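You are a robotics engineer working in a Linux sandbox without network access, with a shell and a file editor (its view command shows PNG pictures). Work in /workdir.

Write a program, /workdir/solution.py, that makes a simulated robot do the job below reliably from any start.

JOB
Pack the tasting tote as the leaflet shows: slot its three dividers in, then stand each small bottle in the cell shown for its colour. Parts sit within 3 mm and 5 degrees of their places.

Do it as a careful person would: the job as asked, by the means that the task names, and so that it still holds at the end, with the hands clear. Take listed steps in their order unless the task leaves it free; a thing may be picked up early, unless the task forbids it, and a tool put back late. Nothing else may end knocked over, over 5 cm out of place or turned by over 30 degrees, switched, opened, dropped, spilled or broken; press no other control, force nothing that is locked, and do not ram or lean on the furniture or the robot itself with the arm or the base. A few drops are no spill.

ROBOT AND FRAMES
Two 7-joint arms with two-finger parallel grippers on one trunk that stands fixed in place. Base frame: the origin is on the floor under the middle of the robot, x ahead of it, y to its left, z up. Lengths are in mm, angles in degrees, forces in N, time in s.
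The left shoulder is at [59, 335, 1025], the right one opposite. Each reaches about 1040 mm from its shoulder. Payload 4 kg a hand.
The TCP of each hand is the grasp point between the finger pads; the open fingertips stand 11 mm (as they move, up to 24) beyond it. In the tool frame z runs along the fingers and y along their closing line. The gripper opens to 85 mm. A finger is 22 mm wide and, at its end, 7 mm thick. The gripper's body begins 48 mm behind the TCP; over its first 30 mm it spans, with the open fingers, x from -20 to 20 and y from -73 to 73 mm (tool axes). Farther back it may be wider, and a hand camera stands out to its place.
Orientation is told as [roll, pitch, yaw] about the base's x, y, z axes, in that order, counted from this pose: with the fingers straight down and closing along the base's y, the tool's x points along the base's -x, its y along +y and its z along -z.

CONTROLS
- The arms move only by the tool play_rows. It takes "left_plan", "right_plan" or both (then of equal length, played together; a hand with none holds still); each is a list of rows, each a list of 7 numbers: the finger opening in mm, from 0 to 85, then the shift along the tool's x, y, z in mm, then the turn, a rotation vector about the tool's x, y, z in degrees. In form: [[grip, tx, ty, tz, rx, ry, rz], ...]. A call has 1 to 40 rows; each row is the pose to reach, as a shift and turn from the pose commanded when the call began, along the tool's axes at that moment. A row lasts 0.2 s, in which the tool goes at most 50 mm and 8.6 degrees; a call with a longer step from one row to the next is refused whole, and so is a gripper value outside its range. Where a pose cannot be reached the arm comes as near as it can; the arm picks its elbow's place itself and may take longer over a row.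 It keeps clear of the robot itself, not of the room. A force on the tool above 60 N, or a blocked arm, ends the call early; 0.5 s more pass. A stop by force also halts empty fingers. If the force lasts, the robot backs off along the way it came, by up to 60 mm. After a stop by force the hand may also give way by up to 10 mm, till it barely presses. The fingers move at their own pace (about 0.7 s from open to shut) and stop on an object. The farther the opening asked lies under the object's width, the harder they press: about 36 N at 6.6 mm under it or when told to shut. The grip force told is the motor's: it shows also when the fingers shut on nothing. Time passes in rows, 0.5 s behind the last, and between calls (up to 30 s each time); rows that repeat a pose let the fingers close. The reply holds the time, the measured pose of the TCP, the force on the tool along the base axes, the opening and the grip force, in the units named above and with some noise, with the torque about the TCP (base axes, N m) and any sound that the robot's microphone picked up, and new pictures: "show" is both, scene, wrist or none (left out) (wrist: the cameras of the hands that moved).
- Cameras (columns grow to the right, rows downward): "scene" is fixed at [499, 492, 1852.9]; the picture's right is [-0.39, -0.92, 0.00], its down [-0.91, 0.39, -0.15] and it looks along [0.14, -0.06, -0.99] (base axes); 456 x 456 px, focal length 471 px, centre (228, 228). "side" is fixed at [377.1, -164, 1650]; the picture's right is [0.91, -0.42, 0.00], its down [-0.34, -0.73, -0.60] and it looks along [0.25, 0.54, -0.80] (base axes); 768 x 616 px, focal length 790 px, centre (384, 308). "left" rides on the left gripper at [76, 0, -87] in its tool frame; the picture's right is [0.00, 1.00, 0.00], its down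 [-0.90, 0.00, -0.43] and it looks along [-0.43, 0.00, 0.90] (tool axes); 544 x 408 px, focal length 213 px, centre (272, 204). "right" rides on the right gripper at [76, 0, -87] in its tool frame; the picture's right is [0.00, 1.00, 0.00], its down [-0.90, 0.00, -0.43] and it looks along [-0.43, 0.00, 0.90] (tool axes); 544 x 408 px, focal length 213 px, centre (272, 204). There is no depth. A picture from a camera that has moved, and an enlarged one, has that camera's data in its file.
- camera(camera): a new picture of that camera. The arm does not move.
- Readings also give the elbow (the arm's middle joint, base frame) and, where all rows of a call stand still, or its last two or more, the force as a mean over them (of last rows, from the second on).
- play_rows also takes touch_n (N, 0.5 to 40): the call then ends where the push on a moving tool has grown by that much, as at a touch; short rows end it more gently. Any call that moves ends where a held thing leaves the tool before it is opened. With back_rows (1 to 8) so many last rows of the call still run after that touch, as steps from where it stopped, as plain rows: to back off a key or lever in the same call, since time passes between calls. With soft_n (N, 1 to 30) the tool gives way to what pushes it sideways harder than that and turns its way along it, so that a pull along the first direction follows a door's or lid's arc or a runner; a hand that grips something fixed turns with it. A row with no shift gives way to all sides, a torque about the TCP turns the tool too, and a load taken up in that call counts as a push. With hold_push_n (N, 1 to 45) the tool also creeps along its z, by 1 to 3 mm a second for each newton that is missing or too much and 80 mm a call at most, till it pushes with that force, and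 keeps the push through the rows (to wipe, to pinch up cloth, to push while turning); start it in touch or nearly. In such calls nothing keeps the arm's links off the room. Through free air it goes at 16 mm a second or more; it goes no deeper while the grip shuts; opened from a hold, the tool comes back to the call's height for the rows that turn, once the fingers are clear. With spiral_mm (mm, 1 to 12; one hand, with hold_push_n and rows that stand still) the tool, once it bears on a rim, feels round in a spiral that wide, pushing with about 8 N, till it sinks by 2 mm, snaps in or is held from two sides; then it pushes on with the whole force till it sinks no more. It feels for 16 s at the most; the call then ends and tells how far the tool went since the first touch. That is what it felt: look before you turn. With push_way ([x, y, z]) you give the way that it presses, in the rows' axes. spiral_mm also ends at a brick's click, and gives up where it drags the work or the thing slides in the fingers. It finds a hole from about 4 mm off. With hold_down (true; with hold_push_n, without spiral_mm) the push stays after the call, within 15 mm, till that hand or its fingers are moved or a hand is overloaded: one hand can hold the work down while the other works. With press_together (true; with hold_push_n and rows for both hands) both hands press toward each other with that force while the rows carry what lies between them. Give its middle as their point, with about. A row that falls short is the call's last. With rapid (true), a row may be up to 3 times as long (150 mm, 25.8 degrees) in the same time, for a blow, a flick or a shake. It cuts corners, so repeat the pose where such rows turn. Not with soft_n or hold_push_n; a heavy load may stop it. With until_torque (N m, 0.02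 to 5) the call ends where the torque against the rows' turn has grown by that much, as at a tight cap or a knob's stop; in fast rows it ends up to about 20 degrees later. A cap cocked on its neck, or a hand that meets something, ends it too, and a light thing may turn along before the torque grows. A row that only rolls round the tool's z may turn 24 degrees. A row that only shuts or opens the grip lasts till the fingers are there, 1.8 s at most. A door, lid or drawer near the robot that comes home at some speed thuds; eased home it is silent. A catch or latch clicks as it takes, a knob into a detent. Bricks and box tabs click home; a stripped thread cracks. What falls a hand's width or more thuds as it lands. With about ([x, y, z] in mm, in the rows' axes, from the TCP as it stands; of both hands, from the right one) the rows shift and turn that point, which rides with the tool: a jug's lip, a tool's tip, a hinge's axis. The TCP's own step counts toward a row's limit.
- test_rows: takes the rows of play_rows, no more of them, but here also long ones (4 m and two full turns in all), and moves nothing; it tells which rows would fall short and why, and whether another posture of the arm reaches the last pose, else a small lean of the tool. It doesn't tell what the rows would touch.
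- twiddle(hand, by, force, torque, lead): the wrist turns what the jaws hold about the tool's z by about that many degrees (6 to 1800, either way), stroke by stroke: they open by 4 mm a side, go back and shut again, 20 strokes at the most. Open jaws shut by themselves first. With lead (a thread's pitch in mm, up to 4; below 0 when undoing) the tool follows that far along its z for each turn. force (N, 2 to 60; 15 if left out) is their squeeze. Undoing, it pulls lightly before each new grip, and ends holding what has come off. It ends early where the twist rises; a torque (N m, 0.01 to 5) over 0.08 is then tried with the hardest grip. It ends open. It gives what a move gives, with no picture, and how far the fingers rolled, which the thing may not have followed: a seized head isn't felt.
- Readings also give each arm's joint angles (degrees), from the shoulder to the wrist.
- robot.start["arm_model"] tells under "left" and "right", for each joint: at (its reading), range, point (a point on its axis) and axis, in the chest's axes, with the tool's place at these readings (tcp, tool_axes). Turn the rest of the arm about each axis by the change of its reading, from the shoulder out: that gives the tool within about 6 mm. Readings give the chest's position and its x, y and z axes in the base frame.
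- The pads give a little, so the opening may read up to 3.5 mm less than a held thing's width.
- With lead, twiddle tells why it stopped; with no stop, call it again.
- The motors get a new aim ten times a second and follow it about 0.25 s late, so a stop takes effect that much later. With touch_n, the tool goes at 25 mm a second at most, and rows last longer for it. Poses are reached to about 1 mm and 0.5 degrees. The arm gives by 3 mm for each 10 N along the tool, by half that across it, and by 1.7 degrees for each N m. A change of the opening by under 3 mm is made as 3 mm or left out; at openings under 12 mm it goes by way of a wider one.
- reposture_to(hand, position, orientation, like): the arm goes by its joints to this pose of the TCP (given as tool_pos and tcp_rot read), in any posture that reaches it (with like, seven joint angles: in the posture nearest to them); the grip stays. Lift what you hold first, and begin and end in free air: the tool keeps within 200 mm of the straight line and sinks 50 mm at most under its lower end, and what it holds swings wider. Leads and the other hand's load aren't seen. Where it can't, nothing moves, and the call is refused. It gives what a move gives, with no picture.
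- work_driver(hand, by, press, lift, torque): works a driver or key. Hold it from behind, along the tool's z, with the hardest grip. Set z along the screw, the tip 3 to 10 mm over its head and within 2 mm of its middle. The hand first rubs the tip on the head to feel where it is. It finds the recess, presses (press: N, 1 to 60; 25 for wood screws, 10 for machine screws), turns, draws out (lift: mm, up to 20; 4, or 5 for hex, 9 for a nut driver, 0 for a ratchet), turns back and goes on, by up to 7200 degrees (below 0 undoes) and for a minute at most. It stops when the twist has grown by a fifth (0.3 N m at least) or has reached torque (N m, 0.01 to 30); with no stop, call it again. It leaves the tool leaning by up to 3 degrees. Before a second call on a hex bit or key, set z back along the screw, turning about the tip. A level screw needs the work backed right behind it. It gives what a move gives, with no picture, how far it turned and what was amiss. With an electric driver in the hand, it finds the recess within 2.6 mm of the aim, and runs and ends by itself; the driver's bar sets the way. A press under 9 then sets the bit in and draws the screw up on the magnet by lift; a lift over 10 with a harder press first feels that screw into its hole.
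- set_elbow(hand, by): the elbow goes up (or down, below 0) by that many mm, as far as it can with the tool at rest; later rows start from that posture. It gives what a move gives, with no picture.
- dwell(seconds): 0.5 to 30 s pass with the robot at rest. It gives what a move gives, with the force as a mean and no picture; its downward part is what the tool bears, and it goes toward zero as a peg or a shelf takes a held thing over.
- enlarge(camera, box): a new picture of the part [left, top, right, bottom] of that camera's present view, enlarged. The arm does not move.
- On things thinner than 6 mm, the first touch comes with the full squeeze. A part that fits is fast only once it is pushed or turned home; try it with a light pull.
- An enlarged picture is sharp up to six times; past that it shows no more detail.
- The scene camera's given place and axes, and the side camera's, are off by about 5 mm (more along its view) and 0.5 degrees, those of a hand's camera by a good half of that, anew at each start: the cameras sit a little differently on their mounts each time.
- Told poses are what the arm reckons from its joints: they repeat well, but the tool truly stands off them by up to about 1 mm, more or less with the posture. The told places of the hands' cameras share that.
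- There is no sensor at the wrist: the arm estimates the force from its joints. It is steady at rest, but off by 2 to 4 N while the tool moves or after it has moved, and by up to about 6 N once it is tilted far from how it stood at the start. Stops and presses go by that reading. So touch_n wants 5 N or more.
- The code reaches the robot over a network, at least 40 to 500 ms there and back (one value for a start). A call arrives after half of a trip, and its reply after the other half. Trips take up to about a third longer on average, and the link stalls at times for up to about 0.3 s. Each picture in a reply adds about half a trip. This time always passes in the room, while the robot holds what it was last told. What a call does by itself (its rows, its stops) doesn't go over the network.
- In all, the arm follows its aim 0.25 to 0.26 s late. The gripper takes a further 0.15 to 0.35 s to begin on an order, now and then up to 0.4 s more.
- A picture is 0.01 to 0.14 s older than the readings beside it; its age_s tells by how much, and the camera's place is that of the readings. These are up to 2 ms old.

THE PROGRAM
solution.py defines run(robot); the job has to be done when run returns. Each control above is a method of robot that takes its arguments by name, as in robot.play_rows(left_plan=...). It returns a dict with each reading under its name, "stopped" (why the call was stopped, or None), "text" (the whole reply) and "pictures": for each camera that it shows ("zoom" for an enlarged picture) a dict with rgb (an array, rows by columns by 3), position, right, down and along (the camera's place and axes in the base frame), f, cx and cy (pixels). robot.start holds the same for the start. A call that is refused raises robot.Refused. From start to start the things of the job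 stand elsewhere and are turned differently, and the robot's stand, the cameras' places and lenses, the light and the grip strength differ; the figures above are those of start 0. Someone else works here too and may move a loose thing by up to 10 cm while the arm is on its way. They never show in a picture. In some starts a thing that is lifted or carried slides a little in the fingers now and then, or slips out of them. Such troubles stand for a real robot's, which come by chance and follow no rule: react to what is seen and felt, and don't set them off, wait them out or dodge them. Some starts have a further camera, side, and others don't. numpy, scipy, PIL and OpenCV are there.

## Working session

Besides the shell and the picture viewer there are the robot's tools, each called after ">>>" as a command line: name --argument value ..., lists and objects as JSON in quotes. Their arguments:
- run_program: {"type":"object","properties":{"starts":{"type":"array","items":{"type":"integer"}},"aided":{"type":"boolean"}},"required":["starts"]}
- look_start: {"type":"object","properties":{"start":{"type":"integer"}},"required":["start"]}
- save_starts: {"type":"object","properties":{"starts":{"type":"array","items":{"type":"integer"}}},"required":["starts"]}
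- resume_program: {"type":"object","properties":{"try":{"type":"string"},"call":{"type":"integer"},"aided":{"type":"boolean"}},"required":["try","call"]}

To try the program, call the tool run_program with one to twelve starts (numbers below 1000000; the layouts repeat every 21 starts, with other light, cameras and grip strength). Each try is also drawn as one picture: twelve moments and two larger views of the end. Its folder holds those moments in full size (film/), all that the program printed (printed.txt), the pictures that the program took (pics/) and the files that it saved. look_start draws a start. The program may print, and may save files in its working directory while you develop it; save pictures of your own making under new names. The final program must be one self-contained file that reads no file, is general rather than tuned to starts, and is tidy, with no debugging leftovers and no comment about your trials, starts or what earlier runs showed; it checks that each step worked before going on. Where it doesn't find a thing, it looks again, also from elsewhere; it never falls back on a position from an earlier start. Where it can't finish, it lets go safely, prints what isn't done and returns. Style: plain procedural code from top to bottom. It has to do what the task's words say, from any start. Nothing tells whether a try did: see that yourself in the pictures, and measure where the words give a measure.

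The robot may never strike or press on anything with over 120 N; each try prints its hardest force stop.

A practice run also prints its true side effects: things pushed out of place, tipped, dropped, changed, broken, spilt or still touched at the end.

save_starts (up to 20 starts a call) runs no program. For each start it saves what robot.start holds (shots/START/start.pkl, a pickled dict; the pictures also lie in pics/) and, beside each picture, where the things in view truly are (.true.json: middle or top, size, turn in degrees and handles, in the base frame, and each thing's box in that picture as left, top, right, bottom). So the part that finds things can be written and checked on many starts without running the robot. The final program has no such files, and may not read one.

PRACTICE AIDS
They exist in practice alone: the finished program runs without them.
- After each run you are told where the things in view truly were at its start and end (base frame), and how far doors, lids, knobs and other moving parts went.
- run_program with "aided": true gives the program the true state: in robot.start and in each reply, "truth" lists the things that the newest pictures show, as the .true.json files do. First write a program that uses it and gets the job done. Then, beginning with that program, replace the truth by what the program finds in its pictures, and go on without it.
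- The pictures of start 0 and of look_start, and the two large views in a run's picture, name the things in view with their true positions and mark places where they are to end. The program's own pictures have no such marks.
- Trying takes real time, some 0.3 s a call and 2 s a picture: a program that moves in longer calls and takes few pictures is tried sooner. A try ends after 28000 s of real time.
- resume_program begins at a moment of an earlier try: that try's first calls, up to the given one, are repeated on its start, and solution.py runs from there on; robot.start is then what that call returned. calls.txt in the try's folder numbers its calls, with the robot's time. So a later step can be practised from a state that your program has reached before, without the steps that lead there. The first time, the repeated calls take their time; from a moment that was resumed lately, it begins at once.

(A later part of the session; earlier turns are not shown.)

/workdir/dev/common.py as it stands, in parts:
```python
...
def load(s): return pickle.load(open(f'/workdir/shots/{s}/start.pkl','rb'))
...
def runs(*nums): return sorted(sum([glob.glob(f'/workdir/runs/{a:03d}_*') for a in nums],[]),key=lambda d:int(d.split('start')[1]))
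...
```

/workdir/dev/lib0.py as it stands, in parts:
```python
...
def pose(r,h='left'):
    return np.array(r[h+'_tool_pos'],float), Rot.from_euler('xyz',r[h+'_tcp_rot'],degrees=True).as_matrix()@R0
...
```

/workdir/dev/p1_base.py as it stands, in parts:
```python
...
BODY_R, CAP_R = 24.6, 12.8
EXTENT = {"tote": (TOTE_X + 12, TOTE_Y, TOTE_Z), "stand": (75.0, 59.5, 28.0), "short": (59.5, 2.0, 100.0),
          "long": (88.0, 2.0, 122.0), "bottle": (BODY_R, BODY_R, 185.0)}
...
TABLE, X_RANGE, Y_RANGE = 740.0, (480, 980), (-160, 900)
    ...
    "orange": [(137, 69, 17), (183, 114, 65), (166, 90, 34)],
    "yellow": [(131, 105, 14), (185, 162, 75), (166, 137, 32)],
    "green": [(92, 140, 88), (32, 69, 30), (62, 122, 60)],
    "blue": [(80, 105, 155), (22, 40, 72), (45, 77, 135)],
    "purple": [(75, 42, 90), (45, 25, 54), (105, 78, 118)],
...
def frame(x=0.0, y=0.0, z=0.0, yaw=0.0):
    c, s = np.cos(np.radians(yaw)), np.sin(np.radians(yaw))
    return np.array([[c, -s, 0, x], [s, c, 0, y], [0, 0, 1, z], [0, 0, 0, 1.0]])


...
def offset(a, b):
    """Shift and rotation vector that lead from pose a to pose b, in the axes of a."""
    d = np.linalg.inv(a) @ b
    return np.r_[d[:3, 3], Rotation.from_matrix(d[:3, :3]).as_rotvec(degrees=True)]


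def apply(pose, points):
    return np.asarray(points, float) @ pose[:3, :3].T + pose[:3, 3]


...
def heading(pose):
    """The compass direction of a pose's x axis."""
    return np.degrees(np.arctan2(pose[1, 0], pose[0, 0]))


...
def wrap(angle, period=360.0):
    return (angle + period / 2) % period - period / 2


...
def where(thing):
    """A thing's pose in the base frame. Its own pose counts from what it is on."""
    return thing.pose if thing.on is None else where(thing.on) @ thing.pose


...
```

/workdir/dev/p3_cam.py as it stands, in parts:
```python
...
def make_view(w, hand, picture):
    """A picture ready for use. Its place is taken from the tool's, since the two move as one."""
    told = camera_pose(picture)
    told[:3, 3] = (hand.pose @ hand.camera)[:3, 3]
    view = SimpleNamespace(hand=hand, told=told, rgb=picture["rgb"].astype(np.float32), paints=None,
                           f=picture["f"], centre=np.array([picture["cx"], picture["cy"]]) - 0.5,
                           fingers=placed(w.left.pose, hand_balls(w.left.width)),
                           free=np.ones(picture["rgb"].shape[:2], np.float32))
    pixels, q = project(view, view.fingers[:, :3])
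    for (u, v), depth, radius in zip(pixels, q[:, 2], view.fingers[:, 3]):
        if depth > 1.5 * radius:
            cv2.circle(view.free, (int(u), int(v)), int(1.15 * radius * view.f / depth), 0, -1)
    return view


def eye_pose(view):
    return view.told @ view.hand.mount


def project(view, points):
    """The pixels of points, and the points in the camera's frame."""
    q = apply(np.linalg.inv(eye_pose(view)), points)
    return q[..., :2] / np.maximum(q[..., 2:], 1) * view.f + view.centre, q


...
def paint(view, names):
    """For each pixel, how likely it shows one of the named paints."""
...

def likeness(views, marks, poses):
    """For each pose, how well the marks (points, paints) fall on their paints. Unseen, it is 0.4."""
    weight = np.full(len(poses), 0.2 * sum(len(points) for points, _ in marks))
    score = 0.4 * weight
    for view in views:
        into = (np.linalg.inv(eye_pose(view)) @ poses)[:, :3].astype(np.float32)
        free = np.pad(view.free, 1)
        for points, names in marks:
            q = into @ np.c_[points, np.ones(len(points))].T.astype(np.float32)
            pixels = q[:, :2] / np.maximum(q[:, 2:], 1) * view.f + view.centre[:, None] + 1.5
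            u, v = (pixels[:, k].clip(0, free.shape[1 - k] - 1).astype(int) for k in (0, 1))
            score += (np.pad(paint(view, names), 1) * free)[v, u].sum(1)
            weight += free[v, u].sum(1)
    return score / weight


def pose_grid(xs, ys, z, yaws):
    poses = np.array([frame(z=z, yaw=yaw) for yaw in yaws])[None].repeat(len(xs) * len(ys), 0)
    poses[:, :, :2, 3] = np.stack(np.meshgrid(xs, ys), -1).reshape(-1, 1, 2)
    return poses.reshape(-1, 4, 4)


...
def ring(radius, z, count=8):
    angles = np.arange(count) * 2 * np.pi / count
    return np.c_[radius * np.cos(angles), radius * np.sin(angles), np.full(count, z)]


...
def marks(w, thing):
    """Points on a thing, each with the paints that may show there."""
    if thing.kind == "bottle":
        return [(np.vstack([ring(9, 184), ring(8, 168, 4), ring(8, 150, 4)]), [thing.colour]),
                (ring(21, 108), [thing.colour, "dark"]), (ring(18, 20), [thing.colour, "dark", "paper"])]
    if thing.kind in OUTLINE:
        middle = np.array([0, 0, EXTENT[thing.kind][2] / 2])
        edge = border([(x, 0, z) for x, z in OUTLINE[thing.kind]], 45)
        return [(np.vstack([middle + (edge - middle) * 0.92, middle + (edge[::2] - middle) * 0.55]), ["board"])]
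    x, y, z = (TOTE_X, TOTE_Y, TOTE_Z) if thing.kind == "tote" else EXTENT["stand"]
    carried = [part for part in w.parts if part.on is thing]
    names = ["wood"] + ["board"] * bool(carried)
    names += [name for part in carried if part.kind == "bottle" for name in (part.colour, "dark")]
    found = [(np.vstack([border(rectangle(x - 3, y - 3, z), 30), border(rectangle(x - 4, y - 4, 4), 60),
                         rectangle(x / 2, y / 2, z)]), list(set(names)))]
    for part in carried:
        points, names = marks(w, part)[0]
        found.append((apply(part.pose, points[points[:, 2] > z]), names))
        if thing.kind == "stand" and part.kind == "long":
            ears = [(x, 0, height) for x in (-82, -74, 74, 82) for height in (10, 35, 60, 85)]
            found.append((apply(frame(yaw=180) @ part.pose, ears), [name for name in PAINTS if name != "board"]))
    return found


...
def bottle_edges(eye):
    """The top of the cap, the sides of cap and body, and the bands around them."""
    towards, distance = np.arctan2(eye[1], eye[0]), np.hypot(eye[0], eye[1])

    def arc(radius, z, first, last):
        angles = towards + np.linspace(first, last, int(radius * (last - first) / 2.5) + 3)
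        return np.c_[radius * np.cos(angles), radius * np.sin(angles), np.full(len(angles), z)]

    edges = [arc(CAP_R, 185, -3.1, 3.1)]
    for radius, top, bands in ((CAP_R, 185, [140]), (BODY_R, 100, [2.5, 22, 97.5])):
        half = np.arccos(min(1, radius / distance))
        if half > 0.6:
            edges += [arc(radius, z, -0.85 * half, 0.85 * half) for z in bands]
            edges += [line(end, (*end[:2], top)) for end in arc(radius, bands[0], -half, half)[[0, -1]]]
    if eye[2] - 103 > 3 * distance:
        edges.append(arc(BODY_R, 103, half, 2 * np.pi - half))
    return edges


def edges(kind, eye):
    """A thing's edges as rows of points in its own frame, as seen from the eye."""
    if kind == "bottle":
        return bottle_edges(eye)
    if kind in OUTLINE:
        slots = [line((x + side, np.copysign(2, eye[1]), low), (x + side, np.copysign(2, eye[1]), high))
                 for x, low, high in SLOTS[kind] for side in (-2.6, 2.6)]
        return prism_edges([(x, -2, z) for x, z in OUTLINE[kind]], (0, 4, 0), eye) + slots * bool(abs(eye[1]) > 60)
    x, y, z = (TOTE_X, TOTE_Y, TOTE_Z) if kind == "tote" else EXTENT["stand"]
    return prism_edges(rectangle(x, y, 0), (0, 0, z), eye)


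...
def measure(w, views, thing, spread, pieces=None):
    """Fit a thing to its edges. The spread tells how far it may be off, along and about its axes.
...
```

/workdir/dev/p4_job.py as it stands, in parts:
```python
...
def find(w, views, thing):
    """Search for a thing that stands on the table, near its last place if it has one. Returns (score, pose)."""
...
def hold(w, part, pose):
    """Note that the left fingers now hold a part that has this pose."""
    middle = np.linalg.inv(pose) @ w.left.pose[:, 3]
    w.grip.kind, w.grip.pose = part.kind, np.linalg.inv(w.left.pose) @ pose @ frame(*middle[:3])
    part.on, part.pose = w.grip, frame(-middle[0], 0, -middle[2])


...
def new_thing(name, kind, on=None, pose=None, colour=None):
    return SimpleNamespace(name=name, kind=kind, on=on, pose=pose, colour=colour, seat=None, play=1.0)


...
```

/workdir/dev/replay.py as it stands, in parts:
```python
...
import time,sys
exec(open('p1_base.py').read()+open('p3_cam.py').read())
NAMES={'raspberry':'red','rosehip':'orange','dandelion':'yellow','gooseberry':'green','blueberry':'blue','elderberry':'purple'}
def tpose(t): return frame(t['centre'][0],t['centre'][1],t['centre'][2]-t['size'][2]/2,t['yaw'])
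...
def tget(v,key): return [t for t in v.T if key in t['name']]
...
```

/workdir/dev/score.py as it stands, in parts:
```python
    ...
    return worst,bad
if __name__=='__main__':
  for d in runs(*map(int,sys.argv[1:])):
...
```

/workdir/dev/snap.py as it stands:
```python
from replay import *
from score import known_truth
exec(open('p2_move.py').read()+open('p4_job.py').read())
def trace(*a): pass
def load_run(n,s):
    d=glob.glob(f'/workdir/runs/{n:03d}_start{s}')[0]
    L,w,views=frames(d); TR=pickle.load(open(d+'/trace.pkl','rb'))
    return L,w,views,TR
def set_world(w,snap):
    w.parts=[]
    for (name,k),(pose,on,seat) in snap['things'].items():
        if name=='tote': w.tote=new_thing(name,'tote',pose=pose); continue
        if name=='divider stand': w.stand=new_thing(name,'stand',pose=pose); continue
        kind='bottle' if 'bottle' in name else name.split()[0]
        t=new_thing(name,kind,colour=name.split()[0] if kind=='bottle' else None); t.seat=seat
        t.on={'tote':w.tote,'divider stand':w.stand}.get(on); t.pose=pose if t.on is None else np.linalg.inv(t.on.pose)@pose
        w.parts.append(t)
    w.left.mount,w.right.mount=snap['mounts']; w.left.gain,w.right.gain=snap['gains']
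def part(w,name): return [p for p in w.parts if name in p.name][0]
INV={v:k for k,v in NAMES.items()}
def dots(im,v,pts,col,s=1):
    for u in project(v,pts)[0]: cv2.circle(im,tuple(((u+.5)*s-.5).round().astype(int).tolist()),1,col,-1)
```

```bash
cd /workdir/dev; cat events.py | head -40; python events.py 8 9 10 2>&1 | cut -c1-220 | head -60
```

```text
import sys,pickle,glob,numpy as np
from scipy.spatial.transform import Rotation
for d in sorted(sum([glob.glob(f'/workdir/runs/{int(a):03d}_*') for a in sys.argv[1:]],[]),key=lambda d:int(d.split('start')[1])):
    L=pickle.load(open(d+'/rec.pkl','rb')); print(d.split('/')[-1])
    last={}; tool=None; held=None; t=0; tg=0; rel0=None
    for i,e in enumerate(L):
        r=e['r']
        if 'left_tool_pos' in r: tool=np.array(r['left_tool_pos']); wd=r['left_grip_width']; gf=r['left_grip_force']; t0=t; t=r['time']
        T=r.get('truth',[])
        near=[x for x in T if np.linalg.norm(np.array(x['centre'][:2])-tool[:2])<35 and ('bottle' in x['name'] or x['name'].endswith('divider')) and 0<tool[2]-x['centre'][2]<130]
        grip=gf>8 and wd>2
        if grip and near:
            x=min(near,key=lambda x:np.linalg.norm(np.array(x['centre'])-tool+[0,0,60]))
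            rel=tool[2]-x['centre'][2]
            if held is None: held=x['name']; tg=t; z0=tool[2]
            elif rel0 is not None and rel-rel0>2.5: print(f'   slide {held} {rel-rel0:.0f} mm, {t0-tg:.1f}..{t-tg:.1f}s after grip, call {i} lift {tool[2]-z0:.0f} gf {gf}')
            rel0=rel
        if held and not grip:
            if wd<2: print(f'   OUT {held} {t0-tg:.1f}..{t-tg:.1f}s after grip, call {i}, lift {tool[2]-z0:.0f} at {tool}', 'gf',gf,[(x['centre'],x['tilt'],x['yaw']) for x in L[min(i+4,len(L)-1)]['r'].get('truth',[]) if x['name']==held], 'sound' in r['text'] and [l for l in r['text'].split('\n') if 'sound' in l])
            held=None; rel0=None
        for x in T:
            k=x['name']
            if k=='short divider': continue
            if k in last and k!=held and np.linalg.norm(np.array(x['centre'])-last[k][0])>8 and (not last[k][2]): print('   moved',k,last[k][0],'->',x['centre'],x['yaw'],x['tilt'],'calls',last[k][1],i,'tool',tool,e['tag'][:30])
            last[k]=(np.array(x['centre']),i,k==held)
008_start1
009_start2
   OUT short divider 4.1..5.7s after grip, call 29, lift 200 at [ 631.6  414.  1041.8] gf 18.6 [([621.0, 609.0, 798.0], 2, 8.0), ([600.0, 468.0, 742.0], 90, 42.0)] False
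   slide short divider 4 mm, 6.2..8.6s after grip, call 47 lift 200 gf 18.8
   slide long divider 6 mm, 12.0..17.4s after grip, call 73 lift 7 gf 19.2
009_start3
   slide short divider 5 mm, 4.6..6.6s after grip, call 30 lift 200 gf 31.8
   slide short divider 4 mm, 4.4..6.7s after grip, call 51 lift 199 gf 32.3
   slide short divider 6 mm, 6.7..9.8s after grip, call 54 lift 200 gf 32.7
009_start4
009_start5
   slide short divider 6 mm, 1.9..4.4s after grip, call 28 lift 200 gf 35.4
   slide small elderberry bottle 19 mm, 0.0..1.9s after grip, call 90 lift 35 gf 38.8
   slide small rosehip bottle 6 mm, 1.9..4.5s after grip, call 196 lift 207 gf 39.1
009_start6
009_start7
   slide short divider 4 mm, 2.1..4.7s after grip, call 49 lift 199 gf 27.4
   OUT long divider 0.0..2.0s after grip, call 69, lift 36 at [693.1 676.  899.2] gf 23.6 [([691.0, 674.0, 809.0], 2, -11.0)] False
   slide small rosehip bottle 5 mm, 16.1..22.5s after grip, call 219 lift 13 gf 30.2
009_start8
   slide long divider 6 mm, 4.2..6.3s after grip, call 72 lift 201 gf 36.9
009_start9
010_start10
   OUT short divider 5.8..8.8s after grip, call 33, lift 200 at [ 680.5  479.1 1042.6] gf 28.5 [([599.0, 676.0, 798.0], 2, 5.0), ([658.0, 487.0, 750.0], 90, -13.0)] False
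   slide short divider 20 mm, 0.0..1.8s after grip, call 46 lift 36 gf 34.6
   OUT small elderberry bottle 1.8..3.2s after grip, call 95, lift 118 at [ 601.1   65.6 1033.5] gf 30.8 [([601.0, 59.0, 832.0], 0, -66.0)] False
010_start11
   slide small raspberry bottle 6 mm, 4.1..7.1s after grip, call 95 lift 207 gf 31.9
   slide small gooseberry bottle 3 mm, 4.0..6.4s after grip, call 116 lift 208 gf 32.1
   slide small dandelion bottle 7 mm, 4.0..7.4s after grip, call 200 lift 207 gf 31.4
010_start12
010_start14
010_start15
   slide short divider 6 mm, 5.7..8.4s after grip, call 32 lift 200 gf 29.7
010_start16
   slide small rosehip bottle 4 mm, 16.1..22.4s after grip, call 163 lift 11 gf 35.8
   OUT small blueberry bottle 1.7..3.5s after grip, call 178, lift 155 at [ 605.1  248.2 1070.3] gf 28.0 [([611.0, 249.0, 832.0], 0, -102.0)] False
010_start17
   slide long divider 16 mm, 0.0..1.9s after grip, call 69 lift 36 gf 34.4
   OUT small gooseberry bottle 0.0..2.1s after grip, call 111, lift 39 at [590.2 138.2 953.7] gf 27.6 [([590.0, 136.0, 834.0], 5, 148.0)] False
   moved small gooseberry bottle [590. 136. 834.] -> [592.0, 144.0, 832.0] 148.0 0 calls 115 116 tool [ 589.3  137.8 1058.9] move<pack<run<run<<module>
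010_start18
010_start19
010_start20
010_start21
010_start22
   slide short divider 4 mm, 4.3..6.6s after grip, call 50 lift 201 gf 16.2
```

```bash
cd /workdir/dev; python - <<'EOF'
from snap import *
L=pickle.load(open('/workdir/runs/012_start52/rec.pkl','rb'))
for e in L[:2]: print(e['r']['text'][:1100]); print()
print(np.round(L[1]['kw']['right_plan'],0)[[0,1,2,5,10,15,20,-1]], len(L[1]['kw']['right_plan']))
for d in runs(12):
    L=pickle.load(open(d+'/rec.pkl','rb')); k=[i for i,e in enumerate(L) if 'right_plan' in e['kw']][-1]
    print(d[-2:],L[0]['r']['right_tool_pos'],np.round(L[0]['r']['right_joint angles']),'->',L[k]['r']['right_tool_pos'],np.round(L[k]['r']['right_joint angles']))
print(L[0]['r']['arm_model']['right']['range'])
EOF
```

```text
time: 0.0
left_tool_pos: [472.8, 496.7, 1019.0]
left_tcp_rot: [0.0, 0.0, 0.0]
left_contact_force: [0.0, 0.0, 0.0]
left_moment: [0.0, 0.0, 0.0]
left_grip_width: 85.2
left_grip_force: 0.1
left_joint angles: [13.6, 25.7, 54.2, 88.2, -21.1, 76.9, -137.3]
left_elbow: [244.0, 294.0, 1402.0]
right_tool_pos: [398.2, -418.9, 1114.8]
right_tcp_rot: [0.0, -0.1, 0.1]
right_contact_force: [0.0, 0.0, 0.0]
right_moment: [0.0, 0.0, 0.0]
right_grip_width: 85.2
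right_grip_force: 0.0
right_joint angles: [102.9, -35.7, 73.5, 90.3, 34.6, 99.2, 153.5]
right_elbow: [123.1, -562.0, 1370.1]
chest position: [-0.1, 0.0, 1024.7]
chest axes: [[1.0, 0.0, 0.0], [0.0, 1.0, 0.0], [0.0, 0.0, 1.0]]

time: 3.9
left_tool_pos: [472.9, 496.6, 1019.1]
left_tcp_rot: [0.0, 0.0, 0.0]
left_contact_force: [1.1, -0.1, 0.5]
left_moment: [0.02, 0.1, -0.04]
left_grip_width: 85.2
left_grip_force: 0.0
left_joint angles: [13.6, 25.7, 54.2, 88.2, -21.1, 76.9, -137.3]
left_elbow: [244.0, 294.0, 1402.0]
right_tool_pos: [481.5, -378.6, 1223.6]
right_tcp_rot: [1.1, 13.3, -64.5]
right_contact_force: [-1.4, 1.4, 2.6]
right_moment: [-0.32, -0.28, -0.13]
right_grip_width: 85.2
right_grip_force: 0.3
right_joint angles: [143.7, -26.4, 138.5, 46.1, 5.1, 117.6, 114.9]
right_elbow: [217.9, -425.0, 1403.0]
right hand out of reach, approached as far as the arm can: row 13 (row 13: joint 6 at its end (1 is at the shoulder); short by 9.0 mm and 7.0 degrees)
right joints allow a turn about the tool's z of: [290.0, -60.0]
chest position: [-0.1, 0.0, 1024.7]
chest axes: [[1.0, 0.0, 0.0], [0.0, 1.0, 0.0], [0.0, 0.0, 1.0]]

[[  85.    0.    0.    0.    0.    0.    0.]
 [  85.   -8.    4.  -10.    0.    0.    6.]
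 [  85.  -16.    8.  -21.    0.    0.   12.]
 [  85.  -40.   19.  -51.    0.    0.   31.]
 [  85.  -77.   37. -100.   -4.    5.   60.]
 [  85. -107.   51. -139.  -28.   30.   79.]
 [  85. -136.   66. -177.  -63.   47.   91.]
 [  85. -142.   69. -185.  -70.   49.   92.]] 24
42 [371.5, 59.5, 1008.0] [ 52.  28.   1.  77.  -1.  75. 130.] -> [540.0, -350.5, 1300.4] [-32.  24.  11.  72. -76. 110. 101.]
43 [375.4, 24.7, 1042.1] [ 51.  23.   4.  78.  -2.  79. 133.] -> [540.1, -349.7, 1300.3] [-34.  24.   8.  72. -75. 109. 101.]
44 [516.2, -462.6, 1065.1] [  17.   29.   57.   76.  -24.   88. -142.] -> [540.2, -350.8, 1299.6] [-20.  25.  30.  72. -83. 117. 103.]
46 [511.4, -478.8, 1022.9] [  14.   30.   54.   82.  -24.   80. -140.] -> [539.6, -349.8, 1300.0] [-21.  25.  28.  73. -82. 116. 103.]
47 [374.1, -44.5, 1030.0] [ 36.  17.  -9.  89.   3.  74. 135.] -> [539.1, -350.9, 1300.4] [-35.  24.   6.  72. -75. 108. 101.]
49 [375.8, -11.5, 1094.1] [ 46.  19.   1.  75.  -0.  86. 135.] -> [540.1, -350.2, 1299.2] [-34.  24.   7.  72. -75. 109. 102.]
50 [501.7, -504.6, 1082.6] [  10.   28.   54.   73.  -22.   90. -139.] -> [540.7, -350.3, 1300.6] [-22.  25.  28.  72. -82. 116. 102.]
51 [375.4, 23.0, 1093.6] [ 49.  22.   1.  70.  -0.  88. 132.] -> [540.2, -350.5, 1299.5] [-32.  24.  11.  72. -76. 110. 102.]
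52 [398.2, -418.9, 1114.8] [103. -36.  74.  90.  35.  99. 154.] -> [481.5, -378.6, 1223.6] [144. -26. 138.  46.   5. 118. 115.]
53 [376.4, 14.6, 1010.2] [ 47.  24.   0.  83.   0.  73. 133.] -> [539.8, -349.9, 1299.9] [-34.  24.   7.  72. -75. 109. 101.]
54 [373.7, 43.2, 1032.3] [ 50.  25.  -0.  76.   0.  78. 130.] -> [540.3, -350.2, 1300.3] [-33.  24.  10.  72. -76. 110. 101.]
56 [500.9, -507.5, 1022.1] [   8.   28.   48.   82.  -21.   79. -139.] -> [539.5, -350.3, 1300.2] [-24.  24.  24.  72. -81. 114. 102.]
[[-175.0, 175.0], [-126.0, 126.0], [-175.0, 175.0], [2.0, 145.0], [-175.0, 175.0], [-117.0, 117.0], [-175.0, 175.0]]
```

```bash
cd /workdir/dev; python - <<'EOF'
from snap import *
for d in runs(12):
    L=pickle.load(open(d+'/rec.pkl','rb')); k=[i for i,e in enumerate(L) if 'left_plan' in e['kw'] and 'unwind' in e['tag']]
    if k: r=L[k[-1]]['r']; print(d[-2:],L[0]['r']['left_tool_pos'],np.round(L[0]['r']['left_joint angles']),'->',r['left_tool_pos'],r['left_tcp_rot'],np.round(r['left_joint angles']),r['right_tcp_rot'],r['time'])
print(L[0]['r']['arm_model']['left']['range'])
EOF
grep -l reposture ../runs/*/solution.py *.py | head; grep -n reposture old_p2.py lib0.py e*.py aided_job.py | head
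```

```text
42 [414.8, 541.1, 1118.1] [  -1.   15.   41.   79.  -10.   90. -139.] -> [560.1, 600.4, 1150.0] [-0.3, 20.0, 179.9] [-32.  23.   4.  62. -13.  79.  36.] [-0.2, 74.7, -110.2] 13.0
43 [444.2, 554.6, 1081.0] [  -7.   20.   35.   79.  -11.   85. -139.] -> [559.8, 600.5, 1149.6] [0.0, 20.1, 179.9] [-36.  23.  -3.  62. -10.  78.  35.] [0.5, 74.9, -109.3] 13.2
44 [442.3, 608.7, 1075.5] [ -20.   23.   26.   74.  -10.   86. -135.] -> [559.9, 599.8, 1150.2] [-0.1, 20.0, -180.0] [-41.  24. -11.  61.  -6.  78.  32.] [-0.5, 74.9, -110.7] 18.7
46 [441.9, 443.8, 1114.0] [  16.   13.   42.   82.   -9.   88. -154.] -> [559.8, 600.7, 1149.8] [0.1, 20.0, -179.9] [-30.  23.   8.  62. -15.  79.  37.] [-0.6, 74.9, -110.8] 17.3
47 [425.6, 338.8, 1104.1] [-56.  36. -97.  86.  36.  97. 142.] -> [559.4, 600.4, 1150.1] [0.1, 20.2, -180.0] [-59.  29. -47.  61.  14.  79.  19.] [0.3, 75.0, -109.9] 12.8
49 [447.1, 604.9, 1057.7] [ -18.   24.   28.   76.  -11.   83. -135.] -> [559.9, 600.0, 1149.5] [-0.1, 19.9, -179.8] [-40.  24.  -9.  62.  -7.  78.  32.] [0.9, 75.0, -108.9] 13.3
50 [426.3, 460.2, 1084.3] [  21.   13.   53.   89.  -11.   83. -148.] -> [559.8, 600.6, 1150.0] [0.1, 19.9, -179.8] [-27.  23.  14.  62. -18.  80.  39.] [-0.3, 74.9, -110.4] 17.3
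51 [488.9, 550.0, 1024.4] [   0.   29.   45.   80.  -20.   80. -135.] -> [559.9, 600.0, 1150.4] [0.0, 20.0, 180.0] [-32.  23.   5.  62. -14.  79.  37.] [0.2, 74.8, -109.9] 12.8
53 [484.7, 519.8, 1078.5] [   5.   25.   48.   75.  -18.   87. -140.] -> [560.2, 600.5, 1150.1] [0.0, 20.2, 180.0] [-31.  23.   7.  62. -15.  79.  37.] [-0.2, 75.0, -110.3] 12.8
54 [474.9, 583.7, 1031.9] [  -9.   27.   36.   78.  -16.   80. -135.] -> [560.1, 600.0, 1149.8] [-0.1, 19.9, 179.8] [-36.  23.  -2.  62. -10.  79.  35.] [-0.4, 74.8, -110.4] 13.7
56 [452.5, 537.0, 1073.0] [   0.   21.   41.   80.  -13.   84. -139.] -> [560.3, 600.0, 1149.5] [0.2, 19.7, -179.8] [-33.  23.   3.  61. -13.  79.  36.] [0.3, 74.9, -109.8] 17.4
[[-175.0, 175.0], [-126.0, 126.0], [-175.0, 175.0], [2.0, 145.0], [-175.0, 175.0], [-117.0, 117.0], [-175.0, 175.0]]
```

```bash
cd /workdir; cp solution.py dev/last_dev.py; cat > solution.py <<'EOF'
import numpy as np
def run(robot):
    s=robot.start
    up={h+'_plan':[[85,0,0,-min(40*k,max(0,1100-s[h+'_tool_pos'][2])),0,0,0] for k in (1,2,3)] for h in ('left','right')}
    robot.play_rows(**up)
    out=[]
    for h,p,o,like in (('right',[540,-350,1300],[0,75,-110],[-45,25,-12,72,-66,102,100]),('left',[560,600,1150],[0,20,180],[-38,23,-5,62,-9,79,34])):
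        try:
            r=robot.reposture_to(hand=h,position=p,orientation=o,like=like)
            out.append(f"{r['time']} {r['stopped']} {np.round(r[h+'_joint angles']).astype(int).tolist()} {np.round(np.subtract(r[h+'_tool_pos'],p)).tolist()}")
        except robot.Refused as e: out.append('REFUSED '+str(e))
    print(' | '.join(out))
EOF
```

```text
(no output)
```

>>> run_program --starts '[52,47,44,42,45,48]' --aided true

```text
start 52: the program ran to its end; ended at 18 s after 3 calls; force stops 0; side effects: none; picture: runs/013_start52/film.png
truly, at the start (base frame, mm): tasting tote middle [668.0, 483.0, 784.0], turned 168.0 degrees; short divider middle [599.0, 676.0, 798.0], turned 5.0 degrees; short divider middle [603.0, 631.0, 798.0], turned 5.0 degrees; long divider middle [595.0, 721.0, 809.0], turned 5.0 degrees; small elderberry bottle middle [603.0, 64.0, 832.0], turned -79.0 degrees; small gooseberry bottle middle [562.0, -27.0, 832.0], turned -92.0 degrees; small raspberry bottle middle [662.0, 322.0, 832.0], turned -125.0 degrees; small dandelion bottle middle [558.0, 324.0, 832.0], turned 119.0 degrees; small blueberry bottle middle [614.0, 216.0, 832.0], turned -66.0 degrees; small rosehip bottle middle [728.0, 62.0, 832.0], turned 38.0 degrees; divider stand middle [599.0, 675.0, 754.0], turned -85.0 degrees
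truly, at the end (base frame, mm): tasting tote middle [668.0, 483.0, 784.0], turned 168.0 degrees; short divider middle [599.0, 676.0, 798.0], turned 5.0 degrees; short divider middle [603.0, 631.0, 798.0], turned 5.0 degrees; long divider middle [595.0, 721.0, 809.0], turned 5.0 degrees; small elderberry bottle middle [603.0, 64.0, 832.0], turned -79.0 degrees; small gooseberry bottle middle [562.0, -27.0, 832.0], turned -92.0 degrees; small raspberry bottle middle [662.0, 322.0, 832.0], turned -125.0 degrees; small dandelion bottle middle [558.0, 324.0, 832.0], turned 119.0 degrees; small blueberry bottle middle [614.0, 216.0, 832.0], turned -66.0 degrees; small rosehip bottle middle [728.0, 62.0, 832.0], turned 38.0 degrees; divider stand middle [599.0, 675.0, 754.0], turned -85.0 degrees
8.6 None [-46, 24, -12, 71, -69, 103, 99] [0.0, 0.0, -0.0] | 18.1 None [-37, 23, -4, 61, -10, 79, 34] [-0.0, -0.0, 0.0]

start 47: the program ran to its end; ended at 12 s after 3 calls; force stops 0; side effects: none; picture: runs/013_start47/film.png
truly, at the start (base frame, mm): tasting tote middle [711.0, 295.0, 784.0], turned 115.0 degrees; short divider middle [649.0, 528.0, 798.0], turned 3.0 degrees; short divider middle [651.0, 484.0, 798.0], turned 3.0 degrees; long divider middle [647.0, 574.0, 809.0], turned 3.0 degrees; small elderberry bottle middle [655.0, 51.0, 832.0], turned 14.0 degrees; small gooseberry bottle middle [759.0, -44.0, 832.0], turned -58.0 degrees; small raspberry bottle middle [807.0, 97.0, 832.0], turned -115.0 degrees; small dandelion bottle middle [652.0, -95.0, 832.0], turned 158.0 degrees; small blueberry bottle middle [577.0, 87.0, 832.0], turned 178.0 degrees; small rosehip bottle middle [548.0, 262.0, 832.0], turned 6.0 degrees
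truly, at the end (base frame, mm): tasting tote middle [711.0, 295.0, 784.0], turned 115.0 degrees; short divider middle [649.0, 528.0, 798.0], turned 3.0 degrees; short divider middle [651.0, 484.0, 798.0], turned 3.0 degrees; long divider middle [647.0, 574.0, 809.0], turned 3.0 degrees; small elderberry bottle middle [655.0, 51.0, 832.0], turned 14.0 degrees; small gooseberry bottle middle [759.0, -44.0, 832.0], turned -58.0 degrees; small raspberry bottle middle [807.0, 97.0, 832.0], turned -115.0 degrees; small dandelion bottle middle [652.0, -95.0, 832.0], turned 158.0 degrees; small blueberry bottle middle [577.0, 87.0, 832.0], turned 178.0 degrees; small rosehip bottle middle [548.0, 262.0, 832.0], turned 6.0 degrees; divider stand middle [649.0, 527.0, 754.0], turned -87.0 degrees
5.6 None [-46, 24, -11, 71, -69, 103, 99] [0.0, -0.0, 0.0] | 11.8 None [-37, 23, -5, 62, -9, 78, 34] [-0.0, -0.0, -0.0]

start 44: the program ran to its end; ended at 24 s after 3 calls; force stops 0; side effects: none; picture: runs/013_start44/film.png
truly, at the start (base frame, mm): tasting tote middle [713.0, 376.0, 784.0], turned 132.0 degrees; short divider middle [621.0, 608.0, 798.0], turned 8.0 degrees; short divider middle [627.0, 564.0, 798.0], turned 8.0 degrees; long divider middle [615.0, 653.0, 809.0], turned 8.0 degrees; small elderberry bottle middle [611.0, 183.0, 832.0], turned 94.0 degrees; small gooseberry bottle middle [769.0, 177.0, 832.0], turned -131.0 degrees; small raspberry bottle middle [641.0, 45.0, 832.0], turned 55.0 degrees; small dandelion bottle middle [797.0, -12.0, 832.0], turned 47.0 degrees; small blueberry bottle middle [526.0, 410.0, 832.0], turned 109.0 degrees; small rosehip bottle middle [522.0, -76.0, 832.0], turned -62.0 degrees;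 divider stand middle [622.0, 607.0, 754.0], turned -82.0 degrees
truly, at the end (base frame, mm): tasting tote middle [713.0, 376.0, 784.0], turned 132.0 degrees; short divider middle [621.0, 608.0, 798.0], turned 8.0 degrees; short divider middle [627.0, 564.0, 798.0], turned 8.0 degrees; long divider middle [615.0, 653.0, 809.0], turned 8.0 degrees; small elderberry bottle middle [611.0, 183.0, 832.0], turned 94.0 degrees; small gooseberry bottle middle [769.0, 177.0, 832.0], turned -131.0 degrees; small raspberry bottle middle [641.0, 45.0, 832.0], turned 55.0 degrees; small dandelion bottle middle [797.0, -12.0, 832.0], turned 47.0 degrees; small blueberry bottle middle [526.0, 410.0, 832.0], turned 109.0 degrees; small rosehip bottle middle [522.0, -76.0, 832.0], turned -62.0 degrees; divider stand middle [622.0, 607.0, 754.0], turned -82.0 degrees
14.6 None [-45, 24, -11, 71, -69, 103, 99] [-0.0, -0.0, -0.0] | 24.1 None [-38, 23, -7, 61, -8, 79, 33] [0.0, 0.0, -0.0]

start 42: the program ran to its end; ended at 16 s after 3 calls; force stops 0; side effects: none; picture: runs/013_start42/film.png
truly, at the start (base frame, mm): tasting tote middle [737.0, 382.0, 784.0], turned -89.0 degrees; short divider middle [626.0, 641.0, 798.0], turned -33.0 degrees; short divider middle [602.0, 603.0, 798.0], turned -33.0 degrees; long divider middle [650.0, 679.0, 809.0], turned -33.0 degrees; small elderberry bottle middle [591.0, 373.0, 832.0], turned 7.0 degrees; small gooseberry bottle middle [679.0, 97.0, 832.0], turned -126.0 degrees; small raspberry bottle middle [747.0, 218.0, 832.0], turned -26.0 degrees; small dandelion bottle middle [593.0, 68.0, 832.0], turned 148.0 degrees; small blueberry bottle middle [548.0, 292.0, 832.0], turned 154.0 degrees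; small rosehip bottle middle [564.0, 157.0, 832.0], turned 18.0 degrees; divider stand middle [625.0, 640.0, 754.0], turned -123.0 degrees
truly, at the end (base frame, mm): tasting tote middle [737.0, 382.0, 784.0], turned -89.0 degrees; short divider middle [626.0, 641.0, 798.0], turned -33.0 degrees; short divider middle [602.0, 603.0, 798.0], turned -33.0 degrees; long divider middle [650.0, 679.0, 809.0], turned -33.0 degrees; small elderberry bottle middle [591.0, 373.0, 832.0], turned 7.0 degrees; small gooseberry bottle middle [679.0, 97.0, 832.0], turned -126.0 degrees; small raspberry bottle middle [747.0, 218.0, 832.0], turned -26.0 degrees; small dandelion bottle middle [593.0, 68.0, 832.0], turned 148.0 degrees; small blueberry bottle middle [548.0, 292.0, 832.0], turned 154.0 degrees; small rosehip bottle middle [564.0, 157.0, 832.0], turned 18.0 degrees; divider stand middle [625.0, 640.0, 754.0], turned -123.0 degrees
6.4 None [-46, 24, -11, 71, -69, 103, 99] [-0.0, -0.0, 0.0] | 15.9 None [-37, 23, -4, 61, -10, 79, 34] [-1.0, 0.0, 0.0]

start 45: the program ran to its end; ended at 16 s after 3 calls; force stops 0; side effects: none; picture: runs/013_start45/film.png
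truly, at the start (base frame, mm): tasting tote middle [750.0, 389.0, 784.0], turned 121.0 degrees; short divider middle [668.0, 629.0, 798.0], turned 18.0 degrees; short divider middle [682.0, 586.0, 798.0], turned 18.0 degrees; long divider middle [653.0, 672.0, 809.0], turned 18.0 degrees; small elderberry bottle middle [582.0, -93.0, 832.0], turned 77.0 degrees; small gooseberry bottle middle [748.0, 127.0, 832.0], turned 122.0 degrees; small raspberry bottle middle [571.0, 67.0, 832.0], turned 10.0 degrees; small dandelion bottle middle [570.0, 295.0, 832.0], turned 94.0 degrees; small blueberry bottle middle [539.0, 487.0, 832.0], turned 101.0 degrees; small rosehip bottle middle [732.0, -72.0, 832.0], turned -163.0 degrees
truly, at the end (base frame, mm): tasting tote middle [750.0, 389.0, 784.0], turned 121.0 degrees; short divider middle [668.0, 629.0, 798.0], turned 18.0 degrees; short divider middle [682.0, 586.0, 798.0], turned 18.0 degrees; long divider middle [653.0, 672.0, 809.0], turned 18.0 degrees; small elderberry bottle middle [582.0, -93.0, 832.0], turned 77.0 degrees; small gooseberry bottle middle [748.0, 127.0, 832.0], turned 122.0 degrees; small raspberry bottle middle [571.0, 67.0, 832.0], turned 10.0 degrees; small dandelion bottle middle [570.0, 295.0, 832.0], turned 94.0 degrees; small blueberry bottle middle [539.0, 487.0, 832.0], turned 101.0 degrees; small rosehip bottle middle [732.0, -72.0, 832.0], turned -163.0 degrees; divider stand middle [668.0, 628.0, 754.0], turned -72.0 degrees
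6.2 None [-46, 24, -11, 71, -69, 103, 99] [-0.0, -1.0, 1.0] | 15.8 None [-36, 23, -3, 62, -10, 78, 34] [0.0, -0.0, 0.0]

start 48: the program ran to its end; ended at 16 s after 3 calls; force stops 0; side effects: none; picture: runs/013_start48/film.png
truly, at the start (base frame, mm): tasting tote middle [708.0, 372.0, 784.0], turned -103.0 degrees; short divider middle [671.0, 634.0, 798.0], turned 0.0 degrees; short divider middle [671.0, 589.0, 798.0], turned 0.0 degrees; long divider middle [671.0, 679.0, 809.0], turned 0.0 degrees; small elderberry bottle middle [556.0, 409.0, 832.0], turned -78.0 degrees; small gooseberry bottle middle [735.0, 168.0, 832.0], turned 111.0 degrees; small raspberry bottle middle [530.0, -2.0, 832.0], turned -98.0 degrees; small dandelion bottle middle [702.0, -63.0, 832.0], turned 159.0 degrees; small blueberry bottle middle [630.0, 154.0, 832.0], turned 133.0 degrees; small rosehip bottle middle [790.0, 32.0, 832.0], turned 0.0 degrees; divider stand middle [671.0, 632.0, 754.0], turned -90.0 degrees
truly, at the end (base frame, mm): tasting tote middle [708.0, 372.0, 784.0], turned -103.0 degrees; short divider middle [671.0, 634.0, 798.0], turned 0.0 degrees; short divider middle [671.0, 589.0, 798.0], turned 0.0 degrees; long divider middle [671.0, 679.0, 809.0], turned 0.0 degrees; small elderberry bottle middle [556.0, 409.0, 832.0], turned -78.0 degrees; small gooseberry bottle middle [735.0, 168.0, 832.0], turned 111.0 degrees; small raspberry bottle middle [530.0, -2.0, 832.0], turned -98.0 degrees; small dandelion bottle middle [702.0, -63.0, 832.0], turned 159.0 degrees; small blueberry bottle middle [630.0, 154.0, 832.0], turned 133.0 degrees; small rosehip bottle middle [790.0, 32.0, 832.0], turned 0.0 degrees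; divider stand middle [671.0, 632.0, 754.0], turned -90.0 degrees
6.4 None [-45, 24, -11, 71, -69, 103, 99] [0.0, -0.0, 0.0] | 16.3 None [-38, 23, -5, 62, -9, 78, 34] [0.0, 0.0, -0.0]
```

```bash
cd /workdir/dev; cat > t8.py <<'EOF'
from snap import *
from multiprocessing import Pool
def one(d):
    s=int(d.split('start')[1]); L,w,views,TR=load_run(int(d.split('/')[-1][:3]),s); out=[]
    for t in TR:
        if t['label']!='held': continue
        set_world(w,t['world']); vs=[v for v in views if v.i<=t['call']][-2:]
        key=[k for k,v in t['world']['things'].items() if v[1]=='grip'][0]; idx=list(t['world']['things']).index(key)-2; p=w.parts[idx]
        w.left.pose=vs[0].tool; w.grip=new_thing('grip',None,on=w.left)
        # nominal in-hand: same x,z,pitch as fitted, but y, roll, yaw zero
        M=np.linalg.inv(w.left.pose)@p.pose; ey=np.array([0,np.sign(M[1,1]),0]); ez=M[:3,2]*(1,0,1); ez/=np.linalg.norm(ez)
        M[:3,:3]=np.c_[np.cross(ey,ez),ey,ez]; M[1,3]=0; P0=w.left.pose@M
        T=vs[0].T; tote=tpose([x for x in T if x['name']=='tasting tote'][0])@frame(y=.5)
        res=[]
        for spread in ((2,0,3,0,2,0),(2,1,3,0,2,0),(2,1,3,0,2,1.0)):
            if p.kind=='bottle' and spread[5]: res.append(res[-1]); continue
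            hold(w,p,P0); g0=w.grip.pose
            sh=measure(w,vs,w.grip,spread,[p]); h=EXTENT[p.kind][2]/2
            c=apply(where(p),(0,0,h)); tt=min([x for x in T if (INV[p.colour] if p.colour else p.name) in x['name']],key=lambda x:np.linalg.norm(c-x['centre']))
            e=(c-tt['centre'])-(apply(w.tote.pose@np.linalg.inv(tote),tt['centre'])-tt['centre'])
            e=frame(yaw=-heading(w.left.pose))[:3,:3]@e; o=offset(g0,w.grip.pose)
            res.append([sh,*e,o[1]*np.sign(-M[1,1]),o[5]])
        out.append((s,p.kind,np.array(res),wrap(heading(w.tote.pose)-heading(tote),180)))
    return out
if __name__=='__main__':
    R=sum(Pool(6).map(one,runs(12)),[]); R=[r for r in R if abs(r[2][0,3])<10]
    for kinds in (('bottle',),('short','long')):
        A=np.array([r[2] for r in R if r[1] in kinds]); print(kinds,len(A)); print(A.mean(0).round(2)); print(A.std(0).round(2))
    for s in sorted({r[0] for r in R}):
        print(s,'tote yaw err',np.mean([r[3] for r in R if r[0]==s]).round(2),'held yaw',np.round([r[2][2,5] for r in R if r[0]==s and r[1]!='bottle'],2),'held y',np.round([r[2][2,4] for r in R if r[0]==s],1),'ey0',np.mean([r[2][0,2] for r in R if r[0]==s]).round(1))
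EOF
nproc; time python t8.py
```

```text
2
('bottle',) 39
[[ 0.86  0.25 -0.02  0.05  0.    0.  ]
 [ 0.87  0.38  0.45 -0.2   0.46  0.  ]
 [ 0.87  0.38  0.45 -0.2   0.46  0.  ]]
[[0.04 0.52 0.76 0.54 0.   0.  ]
 [0.04 0.48 0.64 0.49 0.56 0.  ]
 [0.04 0.48 0.64 0.49 0.56 0.  ]]
('short', 'long') 36
[[ 0.69 -0.1  -0.15 -0.12  0.    0.  ]
 [ 0.73  0.05  0.12 -0.28  0.28  0.  ]
 [ 0.75  0.04  0.13 -0.27  0.28  0.08]]
[[0.08 0.74 0.73 0.76 0.   0.  ]
 [0.07 0.75 0.53 0.82 0.75 0.  ]
 [0.07 0.69 0.52 0.8  0.8  0.3 ]]
42 tote yaw err -0.16 held yaw [0.21 0.34 0.46] held y [-0.2 -0.2 -0.  -0.   0.  -0.1  0.1] ey0 -0.2
43 tote yaw err 0.03 held yaw [-0.13 -0.04  0.58  0.01] held y [0.3 0.2 0.3 0.5 1.  0.9 0.8 0.9] ey0 -0.0
44 tote yaw err 0.12 held yaw [ 0.65  0.4  -0.26] held y [-0.7 -0.6 -0.2 -0.   0.8  0.9  0.1 -0.   0.7] ey0 0.2
46 tote yaw err 0.06 held yaw [0.36 0.44 0.49] held y [-0.5 -0.6 -0.3 -0.4 -0.2 -0.2] ey0 1.4
47 tote yaw err -0.2 held yaw [ 0.14  0.13 -0.18] held y [-0.3 -0.3 -0.3  0.2  0.9  0.   0.7] ey0 0.2
49 tote yaw err 0.51 held yaw [ 0.41 -0.01  0.26] held y [-0.6 -0.4 -0.2 -0.1 -0.1 -0.1  0.1 -0.  -0.2] ey0 -0.0
50 tote yaw err -0.16 held yaw [-0.49 -0.4  -0.15] held y [1.1 1.  0.8 0.2 1.  0.9 0.9] ey0 -0.6
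51 tote yaw err -0.68 held yaw [-0.28 -0.38  0.   -0.04 -0.08 -0.16] held y [1.6 1.6 1.3 1.4 1.4 1.4 1.1 1.4 1.2] ey0 -0.4
53 tote yaw err 0.43 held yaw [ 0.3   0.26 -0.39] held y [-0.6 -0.6 -0.2 -0.2] ey0 0.2
54 tote yaw err 0.43 held yaw [0.28 0.34] held y [-0.2 -0.2] ey0 -0.3
56 tote yaw err -0.8 held yaw [ 0.02 -0.03 -0.24] held y [1.4 1.5 1.5 1.3 1.2 1.3 1.3] ey0 -1.2
real	0m11.649s
user	0m19.996s
sys	0m2.338s
```

```bash
cd /workdir/dev; mkdir -p v1; cp p?_*.py v1/; python - <<'EOF'
import re
def sub(f,a,b,cnt=1):
    s=open(f).read(); assert s.count(a)>=1,(f,a); open(f,'w').write(s.replace(a,b,cnt))
sub('p1_base.py','"yellow": [(131, 105, 14), (185, 162, 75), (166, 137, 32)]','"yellow": [(131, 105, 14), (185, 162, 75), (166, 137, 32), (218, 210, 130)]')
sub('p1_base.py','"blue": [(80, 105, 155), (22, 40, 72), (45, 77, 135)]','"blue": [(80, 105, 155), (22, 40, 72), (45, 77, 135), (130, 148, 195)]')
s=open('p3_cam.py').read()
a=s.index('def likeness'); b=s.index('def pose_grid')
s=s[:a]+'''def likeness(views, marks, poses):
    """For each pose, how well the groups of marks (points, paints) fall on their paints. Unseen, it is 0.3."""
    total = 0
    for points, names in marks:
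        seen = np.full(len(poses), 0.15 * len(points))
        hits = 0.3 * seen
        for view in views:
            into = (np.linalg.inv(eye_pose(view)) @ poses)[:, :3].astype(np.float32)
            q = into @ np.c_[points, np.ones(len(points))].T.astype(np.float32)
            pixels = q[:, :2] / np.maximum(q[:, 2:], 1) * view.f + view.centre[:, None] + 1.5
            u, v = (pixels[:, k].clip(0, view.free.shape[1 - k] + 1).astype(int) for k in (0, 1))
            hits += np.pad(paint(view, names) * view.free, 1)[v, u].sum(1)
            seen += np.pad(view.free, 1)[v, u].sum(1)
        total += len(points) * hits / seen
    return total / sum(len(points) for points, _ in marks)


'''+s[b:]
s=s.replace('''            cv2.circle(view.free, (int(u), int(v)), int(1.15 * radius * view.f / depth), 0, -1)
''','''            cv2.circle(view.free, (int(u), int(v)), int(1.15 * radius * view.f / depth), 0, -1)
    palm, _ = project(view, apply(hand.pose, (20, 0, -48)))
    view.free[max(0, int(palm[1])):] = 0
''')
s=s.replace('''        return [(np.vstack([ring(9, 184), ring(8, 168, 4), ring(8, 150, 4)]), [thing.colour]),
''','''        return [(np.vstack([ring(9, 183), ring(9, 166), ring(9, 148)]), [thing.colour]),
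''')
a=s.index('    edges = [arc(CAP_R, 185'); b=s.index('def edges(kind')
s=s[:a]+'''    edges = [arc(CAP_R, 185, -3.1, 3.1)]
    for radius, top, bands in ((CAP_R, 185, [140]), (BODY_R, 100, [2.5, 22, 97.5])):
        half = np.arccos(min(1, radius / distance))
        if distance - radius > 0.2 * (eye[2] - top):
            edges += [arc(radius, z, -0.85 * half, 0.85 * half) for z in bands]
            edges += [line(end, (*end[:2], top)) for end in arc(radius, bands[0], -half, half)[[0, -1]]]
    if eye[2] - 103 > 3 * distance:
        edges += [arc(BODY_R, 103, 1.0, 2.3), arc(BODY_R, 103, -2.3, -1.0)]
    return edges


'''+s[b:]
open('p3_cam.py','w').write(s)
EOF
cat > t9.py <<'EOF'
from snap import *
from multiprocessing import Pool
def one(d):
    s=int(d.split('start')[1]); L,w,views,TR=load_run(int(d.split('/')[-1][:3]),s); out=[]
    if not TR: return out
    set_world(w,TR[0]['world']); w.left.mount=w.right.mount=np.eye(4)
    vs=[v for v in views if 'survey' in v.tag.split('<')[:3] and 'calibrate' not in v.tag and v.full][:4]
    line=f'{s} '
    for th in [w.tote,w.stand]+w.parts[3:]:
        old=th.pose; th.pose=None; t0=time.time(); sc,pose=find(w,vs,th); th.pose=old
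        tt=tget(vs[-1],INV[th.colour] if th.colour else 'tasting tote' if th is w.tote else 'stand')[0]
        line+=f' {th.name[:3]} {sc:.2f}/{np.linalg.norm(pose[:2,3]-tt["centre"][:2]):.0f}'
        if th.colour:
            G=pose_grid(np.arange(*X_RANGE,7),np.arange(*Y_RANGE,7),TABLE,[0]); G=G[np.linalg.norm(G[:,:2,3]-tt['centre'][:2],axis=1)>30]
            line+=f'({likeness(vs,marks(w,th),G).max():.2f})'
    print(line)
    for t in TR:
        if t['label']=='standing' and 'bottle' in t['part']:
            set_world(w,t['world']); v=[v for v in views if v.i<=t['call']][-1]; p=part(w,t['part']); tt=tget(v,INV[p.colour])[0]
            if np.linalg.norm(p.pose[:2,3]-tt['centre'][:2])>10: continue
            p.pose=p.pose@frame(4,-3); sh=measure(w,[v],p,(10,10,0,0,0,0))
            out.append([v.full,sh,*(frame(yaw=-heading(v.tool))[:2,:2]@(p.pose[:2,3]-tt['centre'][:2]))])
    return out
if __name__=='__main__':
    A=np.array(sum(Pool(2).map(one,runs(12)),[]))
    for k in (1,0): B=A[A[:,0]==k]; print(len(B),B.mean(0).round(2),B.std(0).round(2),B.min(0).round(2),B.max(0).round(2))
EOF
time python t9.py
```

```text
42  tot 0.71/3 div 0.79/2 pur 0.88/5(0.38) red 0.90/3(0.39) gre 0.92/5(0.38) yel 0.88/2(0.43) ora 0.79/8(0.39) blu 0.89/2(0.44)
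43  tot 0.72/6 div 0.70/6 pur 0.76/2(0.39) gre 0.93/1(0.40) red 0.90/4(0.43) yel 0.90/0(0.36) blu 0.86/2(0.45) ora 0.86/5(0.44)
47  tot 0.75/4 div 0.81/3 pur 0.88/1(0.33) gre 0.93/2(0.39) red 0.93/4(0.36) yel 0.89/4(0.40) blu 0.85/2(0.41) ora 0.61/5(0.30)
49  tot 0.79/3 div 0.79/1 pur 0.92/4(0.40) gre 0.95/5(0.41) red 0.91/8(0.41) yel 0.91/6(0.48) blu 0.89/3(0.46) ora 0.90/4(0.33)
53  tot 0.75/2 div 0.81/6 red 0.90/5(0.53) gre 0.92/8(0.46) pur 0.90/2(0.38) ora 0.79/7(0.38) blu 0.90/5(0.34) yel 0.89/4(0.57)
44  tot 0.69/3 div 0.77/1 pur 0.82/2(0.40) gre 0.91/3(0.34) red 0.90/3(0.41) yel 0.90/3(0.36) blu 0.81/1(0.41) ora 0.68/7(0.37)
46  tot 0.79/3 div 0.78/7 pur 0.78/5(0.40) gre 0.90/5(0.31) red 0.88/3(0.36) yel 0.84/4(0.36) blu 0.89/2(0.30) ora 0.86/4(0.29)
50  tot 0.75/6 div 0.79/6 pur 0.88/2(0.35) gre 0.93/7(0.53) red 0.93/7(0.44) yel 0.93/6(0.45) blu 0.89/4(0.45) ora 0.92/5(0.32)
51  tot 0.73/3 div 0.76/2 red 0.93/3(0.47) gre 0.89/2(0.41) pur 0.93/4(0.31) ora 0.76/3(0.36) blu 0.84/4(0.44) yel 0.87/3(0.41)
54  tot 0.79/3 div 0.75/1 red 0.90/5(0.42) gre 0.93/3(0.41) pur 0.92/4(0.45) ora 0.84/3(0.45) blu 0.90/2(0.44) yel 0.90/1(0.43)
56  tot 0.81/2 div 0.83/1 red 0.94/8(0.42) gre 0.93/6(0.45) pur 0.89/4(0.43) ora 0.84/6(0.38) blu 0.90/4(0.45) yel 0.90/5(0.36)
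40 [1.   0.89 0.05 0.08] [0.   0.06 0.73 0.84] [ 1.    0.74 -1.67 -2.13] [1.   0.98 1.23 1.34]
40 [0.   0.75 0.61 0.12] [0.   0.09 0.68 0.8 ] [ 0.    0.55 -0.9  -1.22] [0.   0.95 1.67 1.78]
real	0m26.408s
user	0m44.315s
sys	0m2.162s
```

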